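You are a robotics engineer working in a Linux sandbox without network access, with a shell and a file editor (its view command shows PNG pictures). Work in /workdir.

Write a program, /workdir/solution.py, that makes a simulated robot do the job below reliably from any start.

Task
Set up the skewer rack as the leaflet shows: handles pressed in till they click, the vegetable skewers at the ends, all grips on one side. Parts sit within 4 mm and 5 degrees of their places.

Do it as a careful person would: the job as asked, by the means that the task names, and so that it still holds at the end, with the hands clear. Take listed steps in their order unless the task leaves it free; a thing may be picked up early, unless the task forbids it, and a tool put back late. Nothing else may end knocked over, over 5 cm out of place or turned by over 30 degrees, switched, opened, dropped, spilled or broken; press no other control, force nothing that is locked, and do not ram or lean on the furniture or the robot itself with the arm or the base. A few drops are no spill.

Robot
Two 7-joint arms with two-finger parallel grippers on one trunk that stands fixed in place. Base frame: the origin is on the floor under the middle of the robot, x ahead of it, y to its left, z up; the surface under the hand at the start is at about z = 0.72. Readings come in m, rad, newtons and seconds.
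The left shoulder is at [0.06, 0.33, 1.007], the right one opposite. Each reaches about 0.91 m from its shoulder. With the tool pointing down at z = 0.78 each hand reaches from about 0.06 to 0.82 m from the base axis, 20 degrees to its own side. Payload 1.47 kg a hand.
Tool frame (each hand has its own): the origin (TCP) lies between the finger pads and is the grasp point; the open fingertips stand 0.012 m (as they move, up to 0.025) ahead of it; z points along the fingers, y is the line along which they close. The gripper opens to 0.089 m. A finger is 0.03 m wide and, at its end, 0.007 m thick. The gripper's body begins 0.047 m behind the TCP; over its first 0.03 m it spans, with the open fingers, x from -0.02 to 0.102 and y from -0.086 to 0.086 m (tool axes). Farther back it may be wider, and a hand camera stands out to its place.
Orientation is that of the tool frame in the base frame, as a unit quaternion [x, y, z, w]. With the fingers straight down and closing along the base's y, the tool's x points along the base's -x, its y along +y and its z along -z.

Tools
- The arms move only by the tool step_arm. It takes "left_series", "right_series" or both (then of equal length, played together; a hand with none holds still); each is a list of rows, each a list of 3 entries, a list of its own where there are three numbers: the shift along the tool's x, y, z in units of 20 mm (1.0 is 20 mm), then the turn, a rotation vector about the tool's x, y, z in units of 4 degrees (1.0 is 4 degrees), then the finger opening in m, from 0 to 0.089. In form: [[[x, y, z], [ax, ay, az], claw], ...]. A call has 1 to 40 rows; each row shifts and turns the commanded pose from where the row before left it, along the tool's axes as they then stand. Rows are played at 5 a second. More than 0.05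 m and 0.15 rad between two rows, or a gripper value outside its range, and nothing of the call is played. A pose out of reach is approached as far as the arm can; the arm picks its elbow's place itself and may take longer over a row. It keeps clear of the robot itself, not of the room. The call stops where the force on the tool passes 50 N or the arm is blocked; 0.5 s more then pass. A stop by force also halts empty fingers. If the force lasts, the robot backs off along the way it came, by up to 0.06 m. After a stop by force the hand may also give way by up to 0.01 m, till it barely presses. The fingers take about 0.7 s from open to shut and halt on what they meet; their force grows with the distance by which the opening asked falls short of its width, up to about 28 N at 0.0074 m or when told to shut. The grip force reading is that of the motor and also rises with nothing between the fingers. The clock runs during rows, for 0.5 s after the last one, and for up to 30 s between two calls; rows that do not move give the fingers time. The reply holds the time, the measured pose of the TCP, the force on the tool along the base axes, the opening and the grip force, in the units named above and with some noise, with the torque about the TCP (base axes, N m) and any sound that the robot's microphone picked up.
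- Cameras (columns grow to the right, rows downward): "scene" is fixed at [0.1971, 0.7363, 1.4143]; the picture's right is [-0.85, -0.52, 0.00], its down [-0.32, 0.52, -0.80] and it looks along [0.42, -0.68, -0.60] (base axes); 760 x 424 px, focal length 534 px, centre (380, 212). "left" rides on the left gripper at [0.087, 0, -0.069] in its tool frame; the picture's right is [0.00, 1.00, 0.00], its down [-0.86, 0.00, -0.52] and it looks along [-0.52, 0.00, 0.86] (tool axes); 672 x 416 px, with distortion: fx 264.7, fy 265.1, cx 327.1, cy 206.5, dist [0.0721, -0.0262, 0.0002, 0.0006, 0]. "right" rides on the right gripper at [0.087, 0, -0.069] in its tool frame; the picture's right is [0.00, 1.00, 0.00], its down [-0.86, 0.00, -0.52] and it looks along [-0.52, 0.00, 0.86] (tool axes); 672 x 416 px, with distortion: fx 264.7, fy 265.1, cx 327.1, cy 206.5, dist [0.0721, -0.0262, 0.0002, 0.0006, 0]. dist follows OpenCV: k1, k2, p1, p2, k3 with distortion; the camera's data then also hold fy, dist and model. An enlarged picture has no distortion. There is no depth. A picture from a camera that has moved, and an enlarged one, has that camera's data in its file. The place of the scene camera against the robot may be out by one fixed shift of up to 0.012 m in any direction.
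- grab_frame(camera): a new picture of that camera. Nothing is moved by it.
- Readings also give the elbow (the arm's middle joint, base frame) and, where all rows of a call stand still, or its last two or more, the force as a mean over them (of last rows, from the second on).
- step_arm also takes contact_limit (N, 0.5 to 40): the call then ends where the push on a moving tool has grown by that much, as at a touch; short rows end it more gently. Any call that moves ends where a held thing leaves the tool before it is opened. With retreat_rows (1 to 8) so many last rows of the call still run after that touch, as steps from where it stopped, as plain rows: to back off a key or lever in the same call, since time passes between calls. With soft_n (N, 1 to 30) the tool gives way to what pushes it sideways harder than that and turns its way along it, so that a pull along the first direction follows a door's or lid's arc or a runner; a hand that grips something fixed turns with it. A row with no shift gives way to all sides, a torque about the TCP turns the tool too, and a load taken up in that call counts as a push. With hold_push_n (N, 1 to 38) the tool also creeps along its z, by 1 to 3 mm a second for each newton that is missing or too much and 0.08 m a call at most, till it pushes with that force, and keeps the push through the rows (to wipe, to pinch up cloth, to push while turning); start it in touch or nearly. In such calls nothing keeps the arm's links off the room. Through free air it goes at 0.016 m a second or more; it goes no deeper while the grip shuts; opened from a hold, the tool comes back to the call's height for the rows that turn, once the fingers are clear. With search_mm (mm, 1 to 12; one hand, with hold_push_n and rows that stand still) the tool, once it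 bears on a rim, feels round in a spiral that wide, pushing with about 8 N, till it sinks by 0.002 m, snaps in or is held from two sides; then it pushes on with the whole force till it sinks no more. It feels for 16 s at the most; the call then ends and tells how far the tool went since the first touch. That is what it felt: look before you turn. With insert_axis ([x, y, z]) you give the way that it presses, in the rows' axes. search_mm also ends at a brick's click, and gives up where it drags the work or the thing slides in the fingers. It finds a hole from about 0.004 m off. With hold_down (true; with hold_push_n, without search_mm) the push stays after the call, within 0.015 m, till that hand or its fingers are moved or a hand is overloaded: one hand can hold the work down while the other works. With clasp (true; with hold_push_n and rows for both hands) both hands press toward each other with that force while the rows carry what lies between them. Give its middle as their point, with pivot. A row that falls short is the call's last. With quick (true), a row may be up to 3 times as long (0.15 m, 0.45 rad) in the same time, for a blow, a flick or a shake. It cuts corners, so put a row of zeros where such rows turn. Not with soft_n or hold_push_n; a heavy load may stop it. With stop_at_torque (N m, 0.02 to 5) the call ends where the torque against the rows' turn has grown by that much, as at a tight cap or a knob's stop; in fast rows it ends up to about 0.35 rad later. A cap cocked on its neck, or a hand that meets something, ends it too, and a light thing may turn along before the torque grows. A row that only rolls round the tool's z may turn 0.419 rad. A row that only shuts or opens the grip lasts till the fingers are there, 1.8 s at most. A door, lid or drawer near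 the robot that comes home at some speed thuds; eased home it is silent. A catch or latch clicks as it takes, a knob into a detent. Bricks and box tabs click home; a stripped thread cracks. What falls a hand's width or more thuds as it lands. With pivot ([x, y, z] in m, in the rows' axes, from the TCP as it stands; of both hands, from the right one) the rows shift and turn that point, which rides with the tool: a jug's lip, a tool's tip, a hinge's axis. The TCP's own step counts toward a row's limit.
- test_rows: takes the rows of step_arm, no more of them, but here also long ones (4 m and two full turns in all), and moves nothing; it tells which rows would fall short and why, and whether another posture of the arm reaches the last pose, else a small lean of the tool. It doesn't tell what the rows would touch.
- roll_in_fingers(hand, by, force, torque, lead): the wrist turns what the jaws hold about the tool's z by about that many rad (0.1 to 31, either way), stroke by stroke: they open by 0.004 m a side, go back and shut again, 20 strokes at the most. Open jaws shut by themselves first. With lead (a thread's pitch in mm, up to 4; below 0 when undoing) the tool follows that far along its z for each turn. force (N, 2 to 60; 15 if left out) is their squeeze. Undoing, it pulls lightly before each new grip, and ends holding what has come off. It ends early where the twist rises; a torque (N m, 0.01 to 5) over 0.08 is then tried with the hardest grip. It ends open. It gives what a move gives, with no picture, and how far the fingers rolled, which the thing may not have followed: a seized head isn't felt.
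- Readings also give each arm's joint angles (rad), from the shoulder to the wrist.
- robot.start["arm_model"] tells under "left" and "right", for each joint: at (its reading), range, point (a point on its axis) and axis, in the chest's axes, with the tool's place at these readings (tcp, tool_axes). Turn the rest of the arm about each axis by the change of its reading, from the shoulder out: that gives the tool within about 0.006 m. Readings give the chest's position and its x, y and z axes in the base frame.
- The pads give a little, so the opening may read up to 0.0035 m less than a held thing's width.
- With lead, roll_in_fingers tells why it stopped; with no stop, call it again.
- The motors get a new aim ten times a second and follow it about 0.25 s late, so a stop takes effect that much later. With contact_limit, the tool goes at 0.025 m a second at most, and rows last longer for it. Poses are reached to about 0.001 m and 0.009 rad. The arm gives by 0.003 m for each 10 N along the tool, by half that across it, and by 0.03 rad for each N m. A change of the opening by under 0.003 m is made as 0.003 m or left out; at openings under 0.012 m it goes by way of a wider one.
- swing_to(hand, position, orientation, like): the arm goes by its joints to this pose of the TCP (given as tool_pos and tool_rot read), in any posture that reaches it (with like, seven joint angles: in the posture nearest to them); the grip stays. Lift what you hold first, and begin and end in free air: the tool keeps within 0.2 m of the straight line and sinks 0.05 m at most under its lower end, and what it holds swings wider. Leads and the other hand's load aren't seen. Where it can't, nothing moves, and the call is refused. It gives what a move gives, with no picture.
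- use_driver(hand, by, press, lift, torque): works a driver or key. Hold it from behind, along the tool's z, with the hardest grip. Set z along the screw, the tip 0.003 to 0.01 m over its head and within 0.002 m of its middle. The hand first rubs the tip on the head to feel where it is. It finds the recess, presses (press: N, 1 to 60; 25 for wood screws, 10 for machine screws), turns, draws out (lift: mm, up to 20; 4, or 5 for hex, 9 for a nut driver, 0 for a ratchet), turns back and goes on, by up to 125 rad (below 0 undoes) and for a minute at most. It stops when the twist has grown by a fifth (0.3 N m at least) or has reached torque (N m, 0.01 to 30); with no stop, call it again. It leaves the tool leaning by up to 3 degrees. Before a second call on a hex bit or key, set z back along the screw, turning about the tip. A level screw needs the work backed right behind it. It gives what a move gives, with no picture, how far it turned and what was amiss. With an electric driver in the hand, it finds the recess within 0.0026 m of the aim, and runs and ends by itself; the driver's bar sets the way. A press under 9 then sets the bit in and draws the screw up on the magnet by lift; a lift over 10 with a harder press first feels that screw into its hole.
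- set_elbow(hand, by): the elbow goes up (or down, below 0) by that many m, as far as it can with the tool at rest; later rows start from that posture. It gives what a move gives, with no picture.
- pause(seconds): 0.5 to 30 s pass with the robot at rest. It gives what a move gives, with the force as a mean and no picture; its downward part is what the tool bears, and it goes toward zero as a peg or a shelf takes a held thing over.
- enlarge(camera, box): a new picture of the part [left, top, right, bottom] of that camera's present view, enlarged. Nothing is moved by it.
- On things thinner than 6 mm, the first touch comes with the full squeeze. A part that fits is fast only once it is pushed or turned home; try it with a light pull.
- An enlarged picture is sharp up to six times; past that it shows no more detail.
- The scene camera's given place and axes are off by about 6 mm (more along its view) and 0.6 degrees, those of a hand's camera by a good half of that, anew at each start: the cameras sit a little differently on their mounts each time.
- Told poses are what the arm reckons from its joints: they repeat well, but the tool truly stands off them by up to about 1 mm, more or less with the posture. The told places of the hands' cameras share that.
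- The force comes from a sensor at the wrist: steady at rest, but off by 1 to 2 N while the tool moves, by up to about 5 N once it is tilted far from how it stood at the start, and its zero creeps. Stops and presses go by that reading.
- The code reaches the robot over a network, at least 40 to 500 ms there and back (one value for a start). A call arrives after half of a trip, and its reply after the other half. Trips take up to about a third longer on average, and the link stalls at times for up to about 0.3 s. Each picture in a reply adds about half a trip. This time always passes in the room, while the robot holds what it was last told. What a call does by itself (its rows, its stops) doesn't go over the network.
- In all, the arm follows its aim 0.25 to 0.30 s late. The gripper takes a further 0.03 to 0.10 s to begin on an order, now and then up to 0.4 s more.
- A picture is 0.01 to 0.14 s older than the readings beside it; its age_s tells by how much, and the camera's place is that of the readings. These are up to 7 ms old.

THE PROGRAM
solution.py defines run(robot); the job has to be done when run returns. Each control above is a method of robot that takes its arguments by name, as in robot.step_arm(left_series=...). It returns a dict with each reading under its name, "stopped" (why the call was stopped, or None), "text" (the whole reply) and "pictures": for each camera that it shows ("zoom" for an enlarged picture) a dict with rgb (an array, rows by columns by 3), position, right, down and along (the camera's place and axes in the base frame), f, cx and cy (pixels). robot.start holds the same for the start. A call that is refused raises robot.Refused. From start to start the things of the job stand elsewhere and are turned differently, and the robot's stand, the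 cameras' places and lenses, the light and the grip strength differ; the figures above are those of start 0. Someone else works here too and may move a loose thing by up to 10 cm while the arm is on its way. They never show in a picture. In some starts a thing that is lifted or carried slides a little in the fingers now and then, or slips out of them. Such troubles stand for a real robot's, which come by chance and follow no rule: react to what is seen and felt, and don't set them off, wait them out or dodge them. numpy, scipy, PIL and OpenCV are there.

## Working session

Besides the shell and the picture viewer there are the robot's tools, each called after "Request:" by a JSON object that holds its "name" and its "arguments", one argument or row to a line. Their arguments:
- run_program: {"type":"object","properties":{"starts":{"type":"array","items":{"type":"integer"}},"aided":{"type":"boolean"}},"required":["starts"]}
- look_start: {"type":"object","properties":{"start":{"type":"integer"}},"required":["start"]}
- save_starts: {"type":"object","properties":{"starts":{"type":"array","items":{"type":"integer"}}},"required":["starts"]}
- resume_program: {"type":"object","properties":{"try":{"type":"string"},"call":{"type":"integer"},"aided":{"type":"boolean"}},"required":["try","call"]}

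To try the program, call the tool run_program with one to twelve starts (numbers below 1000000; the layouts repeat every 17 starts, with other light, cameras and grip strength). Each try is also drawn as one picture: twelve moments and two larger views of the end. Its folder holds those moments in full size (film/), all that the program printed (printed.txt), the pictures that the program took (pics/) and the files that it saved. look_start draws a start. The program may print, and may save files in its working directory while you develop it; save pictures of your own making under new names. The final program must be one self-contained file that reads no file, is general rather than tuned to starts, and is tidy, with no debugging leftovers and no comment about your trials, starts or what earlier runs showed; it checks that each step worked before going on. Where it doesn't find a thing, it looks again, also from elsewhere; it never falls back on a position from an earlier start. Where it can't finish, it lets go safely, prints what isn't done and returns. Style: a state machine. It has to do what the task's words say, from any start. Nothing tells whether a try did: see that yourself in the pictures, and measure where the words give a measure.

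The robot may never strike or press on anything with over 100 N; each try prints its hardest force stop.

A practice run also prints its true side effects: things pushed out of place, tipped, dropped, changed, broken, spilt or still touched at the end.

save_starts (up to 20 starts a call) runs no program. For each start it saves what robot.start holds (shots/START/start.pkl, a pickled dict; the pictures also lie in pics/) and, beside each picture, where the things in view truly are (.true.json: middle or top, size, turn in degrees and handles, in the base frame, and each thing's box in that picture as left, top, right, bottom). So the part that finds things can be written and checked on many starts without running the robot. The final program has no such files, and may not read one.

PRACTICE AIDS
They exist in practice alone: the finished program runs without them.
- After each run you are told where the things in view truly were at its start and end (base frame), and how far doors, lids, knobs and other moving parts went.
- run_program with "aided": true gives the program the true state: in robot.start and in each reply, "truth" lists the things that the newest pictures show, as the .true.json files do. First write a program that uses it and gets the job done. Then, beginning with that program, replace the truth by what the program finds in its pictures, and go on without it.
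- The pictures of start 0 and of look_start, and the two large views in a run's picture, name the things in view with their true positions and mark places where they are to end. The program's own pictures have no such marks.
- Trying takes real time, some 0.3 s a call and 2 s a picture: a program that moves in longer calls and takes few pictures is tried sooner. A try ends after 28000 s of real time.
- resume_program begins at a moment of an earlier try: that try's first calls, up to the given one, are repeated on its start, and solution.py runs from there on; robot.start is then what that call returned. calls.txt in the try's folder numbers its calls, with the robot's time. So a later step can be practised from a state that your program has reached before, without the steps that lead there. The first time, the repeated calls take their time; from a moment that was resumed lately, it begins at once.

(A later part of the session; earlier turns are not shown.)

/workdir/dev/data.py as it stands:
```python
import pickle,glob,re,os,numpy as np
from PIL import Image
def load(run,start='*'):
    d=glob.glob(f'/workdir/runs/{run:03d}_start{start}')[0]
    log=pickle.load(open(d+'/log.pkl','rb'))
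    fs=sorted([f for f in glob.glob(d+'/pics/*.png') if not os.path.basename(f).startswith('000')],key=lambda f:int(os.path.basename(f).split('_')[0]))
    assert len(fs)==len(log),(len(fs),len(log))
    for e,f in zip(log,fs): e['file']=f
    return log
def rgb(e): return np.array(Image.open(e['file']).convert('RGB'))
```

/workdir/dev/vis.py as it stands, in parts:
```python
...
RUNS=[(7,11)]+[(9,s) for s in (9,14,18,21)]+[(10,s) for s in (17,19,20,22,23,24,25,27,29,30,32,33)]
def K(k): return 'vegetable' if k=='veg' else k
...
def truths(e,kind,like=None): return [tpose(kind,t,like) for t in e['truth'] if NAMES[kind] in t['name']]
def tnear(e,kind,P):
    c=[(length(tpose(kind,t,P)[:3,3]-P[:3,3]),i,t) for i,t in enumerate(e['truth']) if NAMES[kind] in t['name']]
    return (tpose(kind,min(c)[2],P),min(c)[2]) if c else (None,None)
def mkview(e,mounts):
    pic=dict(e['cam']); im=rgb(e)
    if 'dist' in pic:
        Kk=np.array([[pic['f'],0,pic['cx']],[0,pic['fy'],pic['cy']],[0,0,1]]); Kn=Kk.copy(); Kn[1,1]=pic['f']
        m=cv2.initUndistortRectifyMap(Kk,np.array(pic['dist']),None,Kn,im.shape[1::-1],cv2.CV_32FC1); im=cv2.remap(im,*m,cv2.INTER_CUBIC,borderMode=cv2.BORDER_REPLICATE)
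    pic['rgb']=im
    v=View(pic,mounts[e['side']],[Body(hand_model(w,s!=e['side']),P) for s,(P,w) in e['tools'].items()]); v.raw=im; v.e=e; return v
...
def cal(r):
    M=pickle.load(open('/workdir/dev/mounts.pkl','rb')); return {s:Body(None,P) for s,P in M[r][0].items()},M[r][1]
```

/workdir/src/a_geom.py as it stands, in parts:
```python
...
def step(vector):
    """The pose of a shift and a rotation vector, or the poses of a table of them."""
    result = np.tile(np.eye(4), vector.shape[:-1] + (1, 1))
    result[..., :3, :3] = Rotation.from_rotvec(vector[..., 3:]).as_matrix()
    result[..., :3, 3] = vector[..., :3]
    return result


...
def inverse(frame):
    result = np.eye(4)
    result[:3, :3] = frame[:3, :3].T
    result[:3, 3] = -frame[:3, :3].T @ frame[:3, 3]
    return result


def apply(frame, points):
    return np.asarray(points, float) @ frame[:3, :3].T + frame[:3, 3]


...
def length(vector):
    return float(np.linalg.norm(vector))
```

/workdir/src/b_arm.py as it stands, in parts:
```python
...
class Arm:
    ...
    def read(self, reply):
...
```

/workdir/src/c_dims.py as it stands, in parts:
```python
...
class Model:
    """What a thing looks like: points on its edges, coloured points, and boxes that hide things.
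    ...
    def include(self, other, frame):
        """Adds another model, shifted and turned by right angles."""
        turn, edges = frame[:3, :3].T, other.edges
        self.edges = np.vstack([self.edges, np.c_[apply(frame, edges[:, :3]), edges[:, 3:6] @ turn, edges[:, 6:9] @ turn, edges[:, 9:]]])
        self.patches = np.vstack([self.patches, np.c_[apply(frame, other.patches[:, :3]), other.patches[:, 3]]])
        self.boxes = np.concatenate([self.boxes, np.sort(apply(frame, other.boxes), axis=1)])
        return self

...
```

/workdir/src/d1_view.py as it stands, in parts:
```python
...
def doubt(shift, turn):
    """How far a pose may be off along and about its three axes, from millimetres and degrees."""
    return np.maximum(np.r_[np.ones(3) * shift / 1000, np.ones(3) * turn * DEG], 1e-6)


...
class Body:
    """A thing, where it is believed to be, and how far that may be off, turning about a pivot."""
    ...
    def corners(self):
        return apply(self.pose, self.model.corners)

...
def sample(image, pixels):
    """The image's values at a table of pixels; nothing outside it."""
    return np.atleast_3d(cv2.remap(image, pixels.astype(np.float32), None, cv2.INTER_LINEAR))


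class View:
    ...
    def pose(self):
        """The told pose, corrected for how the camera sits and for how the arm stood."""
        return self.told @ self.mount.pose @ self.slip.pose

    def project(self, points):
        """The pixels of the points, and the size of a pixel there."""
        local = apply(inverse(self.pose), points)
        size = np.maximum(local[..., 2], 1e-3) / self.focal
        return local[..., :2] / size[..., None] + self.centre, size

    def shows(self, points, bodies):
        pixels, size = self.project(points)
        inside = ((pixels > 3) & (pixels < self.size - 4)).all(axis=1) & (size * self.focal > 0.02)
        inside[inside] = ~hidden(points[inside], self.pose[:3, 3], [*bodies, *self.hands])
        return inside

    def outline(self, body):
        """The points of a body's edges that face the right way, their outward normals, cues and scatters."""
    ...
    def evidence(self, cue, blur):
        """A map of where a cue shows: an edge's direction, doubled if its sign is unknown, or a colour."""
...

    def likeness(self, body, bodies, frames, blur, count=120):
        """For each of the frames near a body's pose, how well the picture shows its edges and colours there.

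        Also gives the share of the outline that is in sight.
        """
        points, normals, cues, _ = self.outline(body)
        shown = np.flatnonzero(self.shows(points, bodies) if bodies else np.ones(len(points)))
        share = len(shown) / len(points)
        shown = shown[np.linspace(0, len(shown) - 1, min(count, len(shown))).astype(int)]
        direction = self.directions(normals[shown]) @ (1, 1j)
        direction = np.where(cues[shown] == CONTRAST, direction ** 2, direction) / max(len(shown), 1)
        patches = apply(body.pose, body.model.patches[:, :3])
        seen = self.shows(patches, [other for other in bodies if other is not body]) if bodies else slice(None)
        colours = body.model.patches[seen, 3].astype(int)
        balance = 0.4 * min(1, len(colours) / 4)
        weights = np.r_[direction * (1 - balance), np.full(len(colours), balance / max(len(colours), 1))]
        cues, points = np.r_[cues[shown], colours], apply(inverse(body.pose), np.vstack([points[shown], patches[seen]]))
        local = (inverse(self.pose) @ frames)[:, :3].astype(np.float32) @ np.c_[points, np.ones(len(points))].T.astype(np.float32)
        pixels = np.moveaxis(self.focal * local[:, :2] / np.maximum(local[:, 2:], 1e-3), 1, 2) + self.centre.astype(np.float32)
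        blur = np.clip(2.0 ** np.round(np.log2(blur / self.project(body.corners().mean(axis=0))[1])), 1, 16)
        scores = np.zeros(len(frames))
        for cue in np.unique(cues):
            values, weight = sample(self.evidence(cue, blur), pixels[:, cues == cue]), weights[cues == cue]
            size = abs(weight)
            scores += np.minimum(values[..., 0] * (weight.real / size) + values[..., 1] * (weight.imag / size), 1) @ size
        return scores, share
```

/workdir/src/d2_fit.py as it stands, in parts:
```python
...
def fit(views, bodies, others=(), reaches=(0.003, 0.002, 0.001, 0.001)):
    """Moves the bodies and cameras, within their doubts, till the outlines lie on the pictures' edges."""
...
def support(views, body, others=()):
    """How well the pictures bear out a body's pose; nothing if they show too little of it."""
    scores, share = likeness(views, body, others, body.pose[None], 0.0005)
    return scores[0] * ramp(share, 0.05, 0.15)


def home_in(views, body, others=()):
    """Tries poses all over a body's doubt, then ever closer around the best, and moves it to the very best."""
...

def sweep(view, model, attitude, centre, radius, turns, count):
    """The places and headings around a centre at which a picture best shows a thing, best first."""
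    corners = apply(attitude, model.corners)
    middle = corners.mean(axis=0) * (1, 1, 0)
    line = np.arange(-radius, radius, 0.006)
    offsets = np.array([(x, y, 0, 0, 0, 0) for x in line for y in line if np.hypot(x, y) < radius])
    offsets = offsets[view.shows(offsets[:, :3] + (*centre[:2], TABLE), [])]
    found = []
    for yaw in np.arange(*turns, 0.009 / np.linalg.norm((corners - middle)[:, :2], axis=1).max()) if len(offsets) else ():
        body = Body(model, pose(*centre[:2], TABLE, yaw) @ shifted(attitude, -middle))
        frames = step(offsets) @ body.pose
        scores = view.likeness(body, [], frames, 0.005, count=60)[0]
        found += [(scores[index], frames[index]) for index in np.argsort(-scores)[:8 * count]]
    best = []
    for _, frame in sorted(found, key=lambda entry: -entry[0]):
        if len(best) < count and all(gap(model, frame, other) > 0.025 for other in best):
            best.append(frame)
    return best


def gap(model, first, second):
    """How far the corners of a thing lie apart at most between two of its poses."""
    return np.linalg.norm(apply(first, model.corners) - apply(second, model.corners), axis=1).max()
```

```bash
cd /workdir && python - <<'E'
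s=open('src/d1_view.py').read()
a=s.index("    def likeness(")
s=s[:a]+'''    def witnesses(self, body, bodies, count):
        """Points of a body that the picture should show, their cues and weights, and the share in sight.

        An edge's weight holds its direction as a complex number. Rare directions and colours weigh more.
        """
        points, normals, cues, _ = self.outline(body)
        shown = np.flatnonzero(self.shows(points, bodies) if bodies else np.ones(len(points)))
        share = len(shown) / len(points)
        shown = shown[np.linspace(0, len(shown) - 1, min(count, len(shown))).astype(int)]
        directions = self.directions(normals[shown]) @ (1, 1j)
        rarity = 1 / (np.sum(np.outer(directions, directions.conj()).real ** 8, axis=1) + 0.1 * len(shown))
        patches = apply(body.pose, body.model.patches[:, :3])
        seen = self.shows(patches, [other for other in bodies if other is not body]) if bodies else slice(None)
        colours = body.model.patches[seen, 3].astype(int)
        tints = 1 / (np.sum(colours[:, None] == colours, axis=1) + 2)
        tints *= 0.3 / max(tints.sum(), 0.6)
        directions *= np.where(cues[shown] == CONTRAST, directions, 1) * rarity * (1 - tints.sum()) / max(rarity.sum(), 1e-9)
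        return np.vstack([points[shown], patches[seen]]), np.r_[cues[shown], colours], np.r_[directions, tints], share

    def likeness(self, body, bodies, frames, blur, count=120):
        """How well the picture shows a body at each of the frames near its pose, and the share in sight."""
        points, cues, weights, share = self.witnesses(body, bodies, count)
        points = np.c_[apply(inverse(body.pose), points), np.ones(len(points))]
        local = (inverse(self.pose) @ frames)[:, :3].astype(np.float32) @ points.T.astype(np.float32)
        pixels = np.moveaxis(self.focal * local[:, :2] / np.maximum(local[:, 2:], 1e-3), 1, 2) + self.centre.astype(np.float32)
        blur = np.clip(2.0 ** np.round(np.log2(blur / self.project(body.corners().mean(axis=0))[1])), 1, 16)
        scores = np.zeros(len(frames))
        for cue in np.unique(cues):
            values, weight = sample(self.evidence(cue, blur), pixels[:, cues == cue]), weights[cues == cue]
            size = abs(weight)
            scores += np.minimum(values[..., 0] * (weight.real / size) + values[..., 1] * (weight.imag / size), 1) @ size
        return scores, share
'''
open('src/d1_view.py','w').write(s)
s=open('src/d2_fit.py').read()
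s=s.replace("def sweep(view, model, attitude, centre, radius, turns, count):","def sweep(view, model, attitude, centre, radius, count):").replace("np.arange(*turns, 0.009","np.arange(0, period, 0.009").replace("    found = []\n    for yaw","    found, period = [], model.period if attitude[2, 2] > 0.9 else 2 * np.pi\n    for yaw")
s+='''

def refine(views, model, frame, spread, others=(), pivot=(0, 0, 0)):
    """The body near a frame that fits the pictures best, and how well they bear it out."""
    body = Body(model, frame, spread, pivot)
    home_in(views, body, others)
    fit(views, [body], others, (0.002, 0.001, 0.001))
    return body, support(views, body, others)
'''
open('src/d2_fit.py','w').write(s)
E
cd dev && cat > k2.py <<'E'
# close views: sweep against the local fit, for the pan, the stocked holder and skewers
from vis import *
from multiprocessing import Pool
cv2.setNumThreads(1)
NEAR=doubt((4,4,1),(.5,.5,2))
def one(r):
    L=load(*r); m,B=cal(r); rng=np.random.default_rng(r[1]); R=[]; H=[P for e in L[:5] for P in truths(e,'holder')][-1]
    left=[(k,q) for k in STOWED for q in STOWED[k]]; n=0
    for i,e in enumerate(L):
        if e['tag']!='pick40' or L[i-1]['tag']!='pick110': continue
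        k=K(e['kind']); T=tnear(e,k,e['part'])[0]; T0=tnear(L[i-1],k,e['part'])[0]
        if T is None or length(T[:3,3]-T0[:3,3])>.003: continue
        model=MODELS[k]; att=pose(z=.017 if k in('lamb','vegetable') else 0); name=k
        if k in STOWED:
            model=Model(2*np.pi).include(MODELS['holder'],pose())
            for kk,q in left: model.include(MODELS[kk],q)
            if not left: continue
            j=min(range(len(left)),key=lambda j:length((H@left[j][1])[:3,3]-T[:3,3])); left.pop(j); T=H; name='kit-'+k
        elif k!='pan':
            n+=1
            if n%2: continue
        row=[]
        for v in (mkview(L[i-1],m),mkview(e,m)):
            v.slip.spread=doubt(.3,.06); t0=time.time()
            b,s=refine([v],model,T@step(rng.normal(size=6)*NEAR*.6),NEAR); g=gap(model,T,b.pose)*1e3
            off=np.r_[rng.choice([-1,1])*rng.uniform(.025,.04),0,0,0,0,0]; f=refine([v],model,T@step(off),NEAR)[1]
            C=[refine([v],model,P,NEAR) for P in sweep(v,model,att,apply(T,model.corners.mean(0))+off[:3],.12,3)]
            TT=[T,T@pose(yaw=np.pi)] if k=='pan' else [T] if k in STOWED else truths(e,k,T)+truths(L[i-1],k,T)
            ok=[min(gap(model,Q,c.pose) for Q in TT)<.009 for c,_ in C]
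            row+=[g,s,f,max([x[1] for x,o in zip(C,ok) if o],default=0),max([x[1] for x,o in zip(C,ok) if not o],default=0),time.time()-t0]
        R.append((name,np.array(row),r,i))
    return R
if __name__=='__main__':
    R=sum(Pool(2).map(one,RUNS),[])
    for k in dict.fromkeys(x[0] for x in R):
        a=np.array([x[1] for x in R if x[0]==k])
        print(k,len(a),'110: gap true shifted sweep_right sweep_wrong time | 40: same')
        for q in (0,10,50,90,100): print('  %3d'%q,np.percentile(a,q,axis=0))
        print('   margin true-shifted',(a[:,1]-a[:,2]).min().round(2),(a[:,7]-a[:,8]).min().round(2),'true-wrong',(a[:,1]-a[:,4]).min().round(2),(a[:,7]-a[:,10]).min().round(2))
E
time python k2.py
```

```text
pan 17 110: gap true shifted sweep_right sweep_wrong time | 40: same
    0 [1.29 0.7  0.42 0.7  0.   0.24 0.69 0.6  0.46 0.   0.   0.25]
   10 [1.39 0.74 0.48 0.76 0.   0.26 1.55 0.68 0.49 0.6  0.25 0.29]
   50 [2.09 0.79 0.51 0.79 0.47 0.29 1.98 0.76 0.53 0.72 0.49 0.29]
   90 [2.89 0.82 0.69 0.82 0.61 0.33 4.11 0.8  0.66 0.79 0.62 0.34]
  100 [3.42 0.83 0.75 0.84 0.64 0.34 7.22 0.81 0.7  0.81 0.66 0.35]
   margin true-shifted 0.08 0.03 true-wrong 0.09 0.06
kit-rail 34 110: gap true shifted sweep_right sweep_wrong time | 40: same
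    0 [0.48 0.62 0.24 0.   0.   0.76 0.64 0.7  0.26 0.   0.   0.8 ]
   10 [0.84 0.66 0.26 0.65 0.   0.82 0.79 0.73 0.31 0.73 0.19 0.83]
   50 [1.48 0.69 0.36 0.7  0.28 0.86 1.54 0.75 0.38 0.75 0.39 0.89]
   90 [2.35 0.71 0.42 0.72 0.43 0.97 2.45 0.77 0.42 0.78 0.49 1.01]
  100 [4.06 0.73 0.44 0.73 0.48 1.   4.19 0.8  0.53 0.8  0.53 1.06]
   margin true-shifted 0.25 0.22 true-wrong 0.18 0.23
kit-handle 34 110: gap true shifted sweep_right sweep_wrong time | 40: same
    0 [0.77 0.46 0.21 0.   0.   0.55 0.7  0.55 0.23 0.   0.16 0.51]
   10 [1.08 0.63 0.28 0.52 0.   0.62 1.01 0.63 0.28 0.   0.32 0.55]
   50 [1.69 0.72 0.36 0.72 0.35 0.68 1.69 0.72 0.33 0.6  0.38 0.69]
   90 [2.89 0.76 0.41 0.76 0.46 0.78 2.67 0.78 0.44 0.75 0.46 0.82]
  100 [3.72 0.77 0.44 0.78 0.54 0.82 4.31 0.8  0.53 0.78 0.6  0.94]
   margin true-shifted 0.15 0.15 true-wrong 0.12 0.19
lamb 34 110: gap true shifted sweep_right sweep_wrong time | 40: same
    0 [0.78 0.64 0.2  0.65 0.   0.29 0.56 0.69 0.05 0.71 0.39 0.34]
   10 [1.48 0.68 0.23 0.68 0.52 0.3  1.18 0.71 0.12 0.71 0.43 0.35]
   50 [2.48 0.71 0.29 0.72 0.55 0.34 2.09 0.73 0.31 0.73 0.52 0.43]
   90 [3.45 0.73 0.35 0.74 0.57 0.43 3.03 0.74 0.35 0.75 0.58 0.49]
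  100 [3.77 0.75 0.39 0.78 0.59 0.48 3.21 0.76 0.38 0.75 0.6  0.56]
   margin true-shifted 0.29 0.37 true-wrong 0.08 0.12
vegetable 17 110: gap true shifted sweep_right sweep_wrong time | 40: same
    0 [0.9  0.73 0.22 0.72 0.15 0.28 1.09 0.7  0.11 0.74 0.08 0.34]
   10 [1.05 0.74 0.23 0.73 0.18 0.31 1.55 0.73 0.14 0.74 0.12 0.35]
   50 [2.28 0.75 0.31 0.74 0.48 0.35 2.35 0.76 0.27 0.76 0.41 0.41]
   90 [3.   0.77 0.36 0.76 0.61 0.38 3.65 0.79 0.36 0.79 0.5  0.47]
  100 [3.35 0.78 0.39 0.78 0.79 0.43 3.95 0.8  0.38 0.79 0.51 0.52]
   margin true-shifted 0.38 0.36 true-wrong -0.02 0.22
real	1m26.125s
user	2m40.832s
sys	0m1.503s
```

```bash
cd /workdir && ls runs/010_start17 runs/010_start17/film | head -40; ls runs | tr '\n' ' '; cat runs/010_start17/printed.txt | head; python - <<'E'
import pickle
c=pickle.load(open('/workdir/runs/010_start17/calls.pkl','rb'))
for n,k,r in c:
    if r.get('heard'): print(n,r['heard'])
print([k for k in c[60][2]]); print(c[60][2]['text'][:700])
E
grep -h -A3 "^handle" runs/010_start{17,22}/out.txt | cut -c1-260; grep -h -E "press|unload" runs/010_start{17,22,25}/out.txt | cut -c1-260
```

```text
runs/010_start17:
calls.pkl
calls.txt
film
film.png
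log.pkl
out.txt
pics
printed.txt
solution.py

runs/010_start17/film:
00_0s.png
01_27s.png
02_54s.png
03_74s.png
04_101s.png
05_126s.png
06_159s.png
07_203s.png
08_251s.png
09_296s.png
10_370s.png
11_436s.png
002_start0 003_start10 004_start10 005_start10 006_start5 007_start11 008_start11 009_start14 009_start18 009_start21 009_start9 010_start17 010_start19 010_start20 010_start22 010_start23 010_start24 010_start25 010_start27 010_start29 010_start30 010_start32 010_start33 step_arm snap
step_arm snap
['stopped', 'text', 't', 'left_tool_pos', 'left_tool_rot', 'left_wrist_force', 'left_ft_torque', 'left_width', 'left_finger_force', 'left_joint angles', 'left_elbow', 'right_tool_pos', 'right_tool_rot', 'right_wrist_force', 'right_ft_torque', 'right_width', 'right_finger_force', 'right_joint angles', 'right_elbow', "left joints allow a turn about the tool's z of", 'chest position', 'chest axes', 'truth']
t: 109.8
left_tool_pos: [0.6204, 0.3394, 0.7856]
left_tool_rot: [0.737, -0.663, 0.097, 0.088]
left_wrist_force: [-0.1, -0.1, 0.4]
left_ft_torque: [0.02, 0.0, 0.01]
left_width: 0.024
left_finger_force: 0.1
left_joint angles: [0.127, 0.565, -0.251, 1.841, 0.553, 0.827, -1.946]
left_elbow: [0.26, 0.3179, 1.227]
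right_tool_pos: [0.5327, -0.0655, 0.8632]
right_tool_rot: [0.81, 0.216, 0.526, -0.142]
right_wrist_force: [0.3, -0.2, 1.1]
right_ft_torque: [-0.03, 0.22, 0.09]
right_width: 0.0888
right_finger_force: 0.1
right_joint angles: [-0.391, 0.885, 1.016, 2.55, 0.202, -1.166, -0.785]
right_elbow: [0.3029, -0.3819, 1.171]
left joints allow a turn about the tool's z of: [2.094, -5.236]
chest positi
handle hold pitch -10 roll 10  w 0.0152 F [ 0.07 -0.25  0.22] err [ 0.0115 -0.1566 -0.3191]
    hover off [-0.2 -0.3  0.3] tilt 1 w 0.0152 F [-0.1 -0.1 -0.2] t 34 
    down True dz 0.7 xy [-0.6677 -0.2549] F [-0.1 -0.4  0.5]
    press [(-3, 1, 4, 0.7, ''), (-2, 1, 7, 0.7, ''), (-4, 2, 11, 0.6, ''), (-4, 2, 14, 0.5, ''), (-4, 1, 17, 0.3, ''), (-3, 0, 19, 0.2, ''), (-4, 1, 22, -0.2, ''), (-3, 1, 25, -0.5, ''), (-9, 5, 29, -1.7, 'SNAP')]
--
handle hold pitch 0 roll 0  w 0.0156 F [ 0.05 -0.07  0.07] err [ 0.9 -0.3  0.4]
    hover off [-0.2 -0.3 -0.4] tilt 1 w 0.0156 F [-0.1 -0.1 -0.4] t 40 
    down True dz 9.7 xy [-0.2532 -0.1029] F [-0.2 -0.4 -0.5]
    onward [(0, 0, 0, 6.8), (0, 0, -1, 4.5), (0, 0, 0, 1.7)]
--
handle hold pitch 5 roll 5  w 0.0157 F [0.01 0.03 0.22] err [ 0.5728  0.2344 -0.3544]
    hover off [ 0.5 -0.7 -0.6] tilt 1 w 0.0157 F [ 0.   0.  -0.2] t 32 
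    down True dz 11.1 xy [ 0.4513 -0.2509] F [ 0.2  0.3 -0.3]
    onward [(0, 0, 0, 8.5), (0, 0, 0, 5.6), (0, 0, 0, 2.1)]
--
handle hold pitch 0 roll -0  w 0.0157 F [ 0.19 -0.14  0.45] err [-0.6  0.5  0. ]
    hover off [-1.3  0.1 -0.3] tilt 1 w 0.0157 F [-0.3 -0.1 -0.4] t 38 
    down True dz 11.3 xy [-0.1235  0.1356] F [ 0.1 -0.4 -0.4]
    onward [(0, 0, 0, 8.8), (0, 0, 0, 5.4), (0, 0, 0, 2.9)]
    press [(-3, 1, 4, 0.7, ''), (-2, 1, 7, 0.7, ''), (-4, 2, 11, 0.6, ''), (-4, 2, 14, 0.5, ''), (-4, 1, 17, 0.3, ''), (-3, 0, 19, 0.2, ''), (-4, 1, 22, -0.2, ''), (-3, 1, 25, -0.5, ''), (-9, 5, 29, -1.7, 'SNAP')]
    unload F [ 7.18 -4.04  3.82] dz -1.8
    press [(-1, 1, 5, 0.8, ''), (-2, 0, 9, 0.8, ''), (-4, 1, 14, 0.6, ''), (-5, 1, 18, -0.3, 'SNAP')]
    unload F [ 4.93 -1.71  0.63] dz -0.3
    press [(-1, 0, 3, 1.7, ''), (-2, 1, 7, 1.7, ''), (-3, 1, 11, 1.5, ''), (-2, 1, 14, 1.2, ''), (-6, 3, 17, 0.2, 'SNAP')]
    unload F [ 3.15 -1.83  1.91] dz 0.1
    press [(0, 1, 4, 1.5, ''), (-3, 3, 12, 1.4, ''), (-3, 3, 16, 0.9, ''), (-6, 4, 21, -0.2, 'SNAP')]
    unload F [ 1.57 -2.05  0.18] dz -0.2
    press [(-2, 1, 3, 1.2, ''), (-2, 1, 8, 1.2, ''), (-3, 2, 12, 1.1, ''), (-4, 1, 16, 1.0, ''), (-6, 3, 20, -0.3, 'SNAP')]
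    unload F [ 2.52 -1.02  2.93] dz -0.3
    press [(-1, 1, 6, 1.3, ''), (-2, 2, 12, 1.1, ''), (-3, 4, 18, 1.0, ''), (-3, 3, 23, 0.8, ''), (-2, 5, 26, -0.4, 'SNAP')]
    unload F [ 4.51 -5.68  2.43] dz -0.4
```

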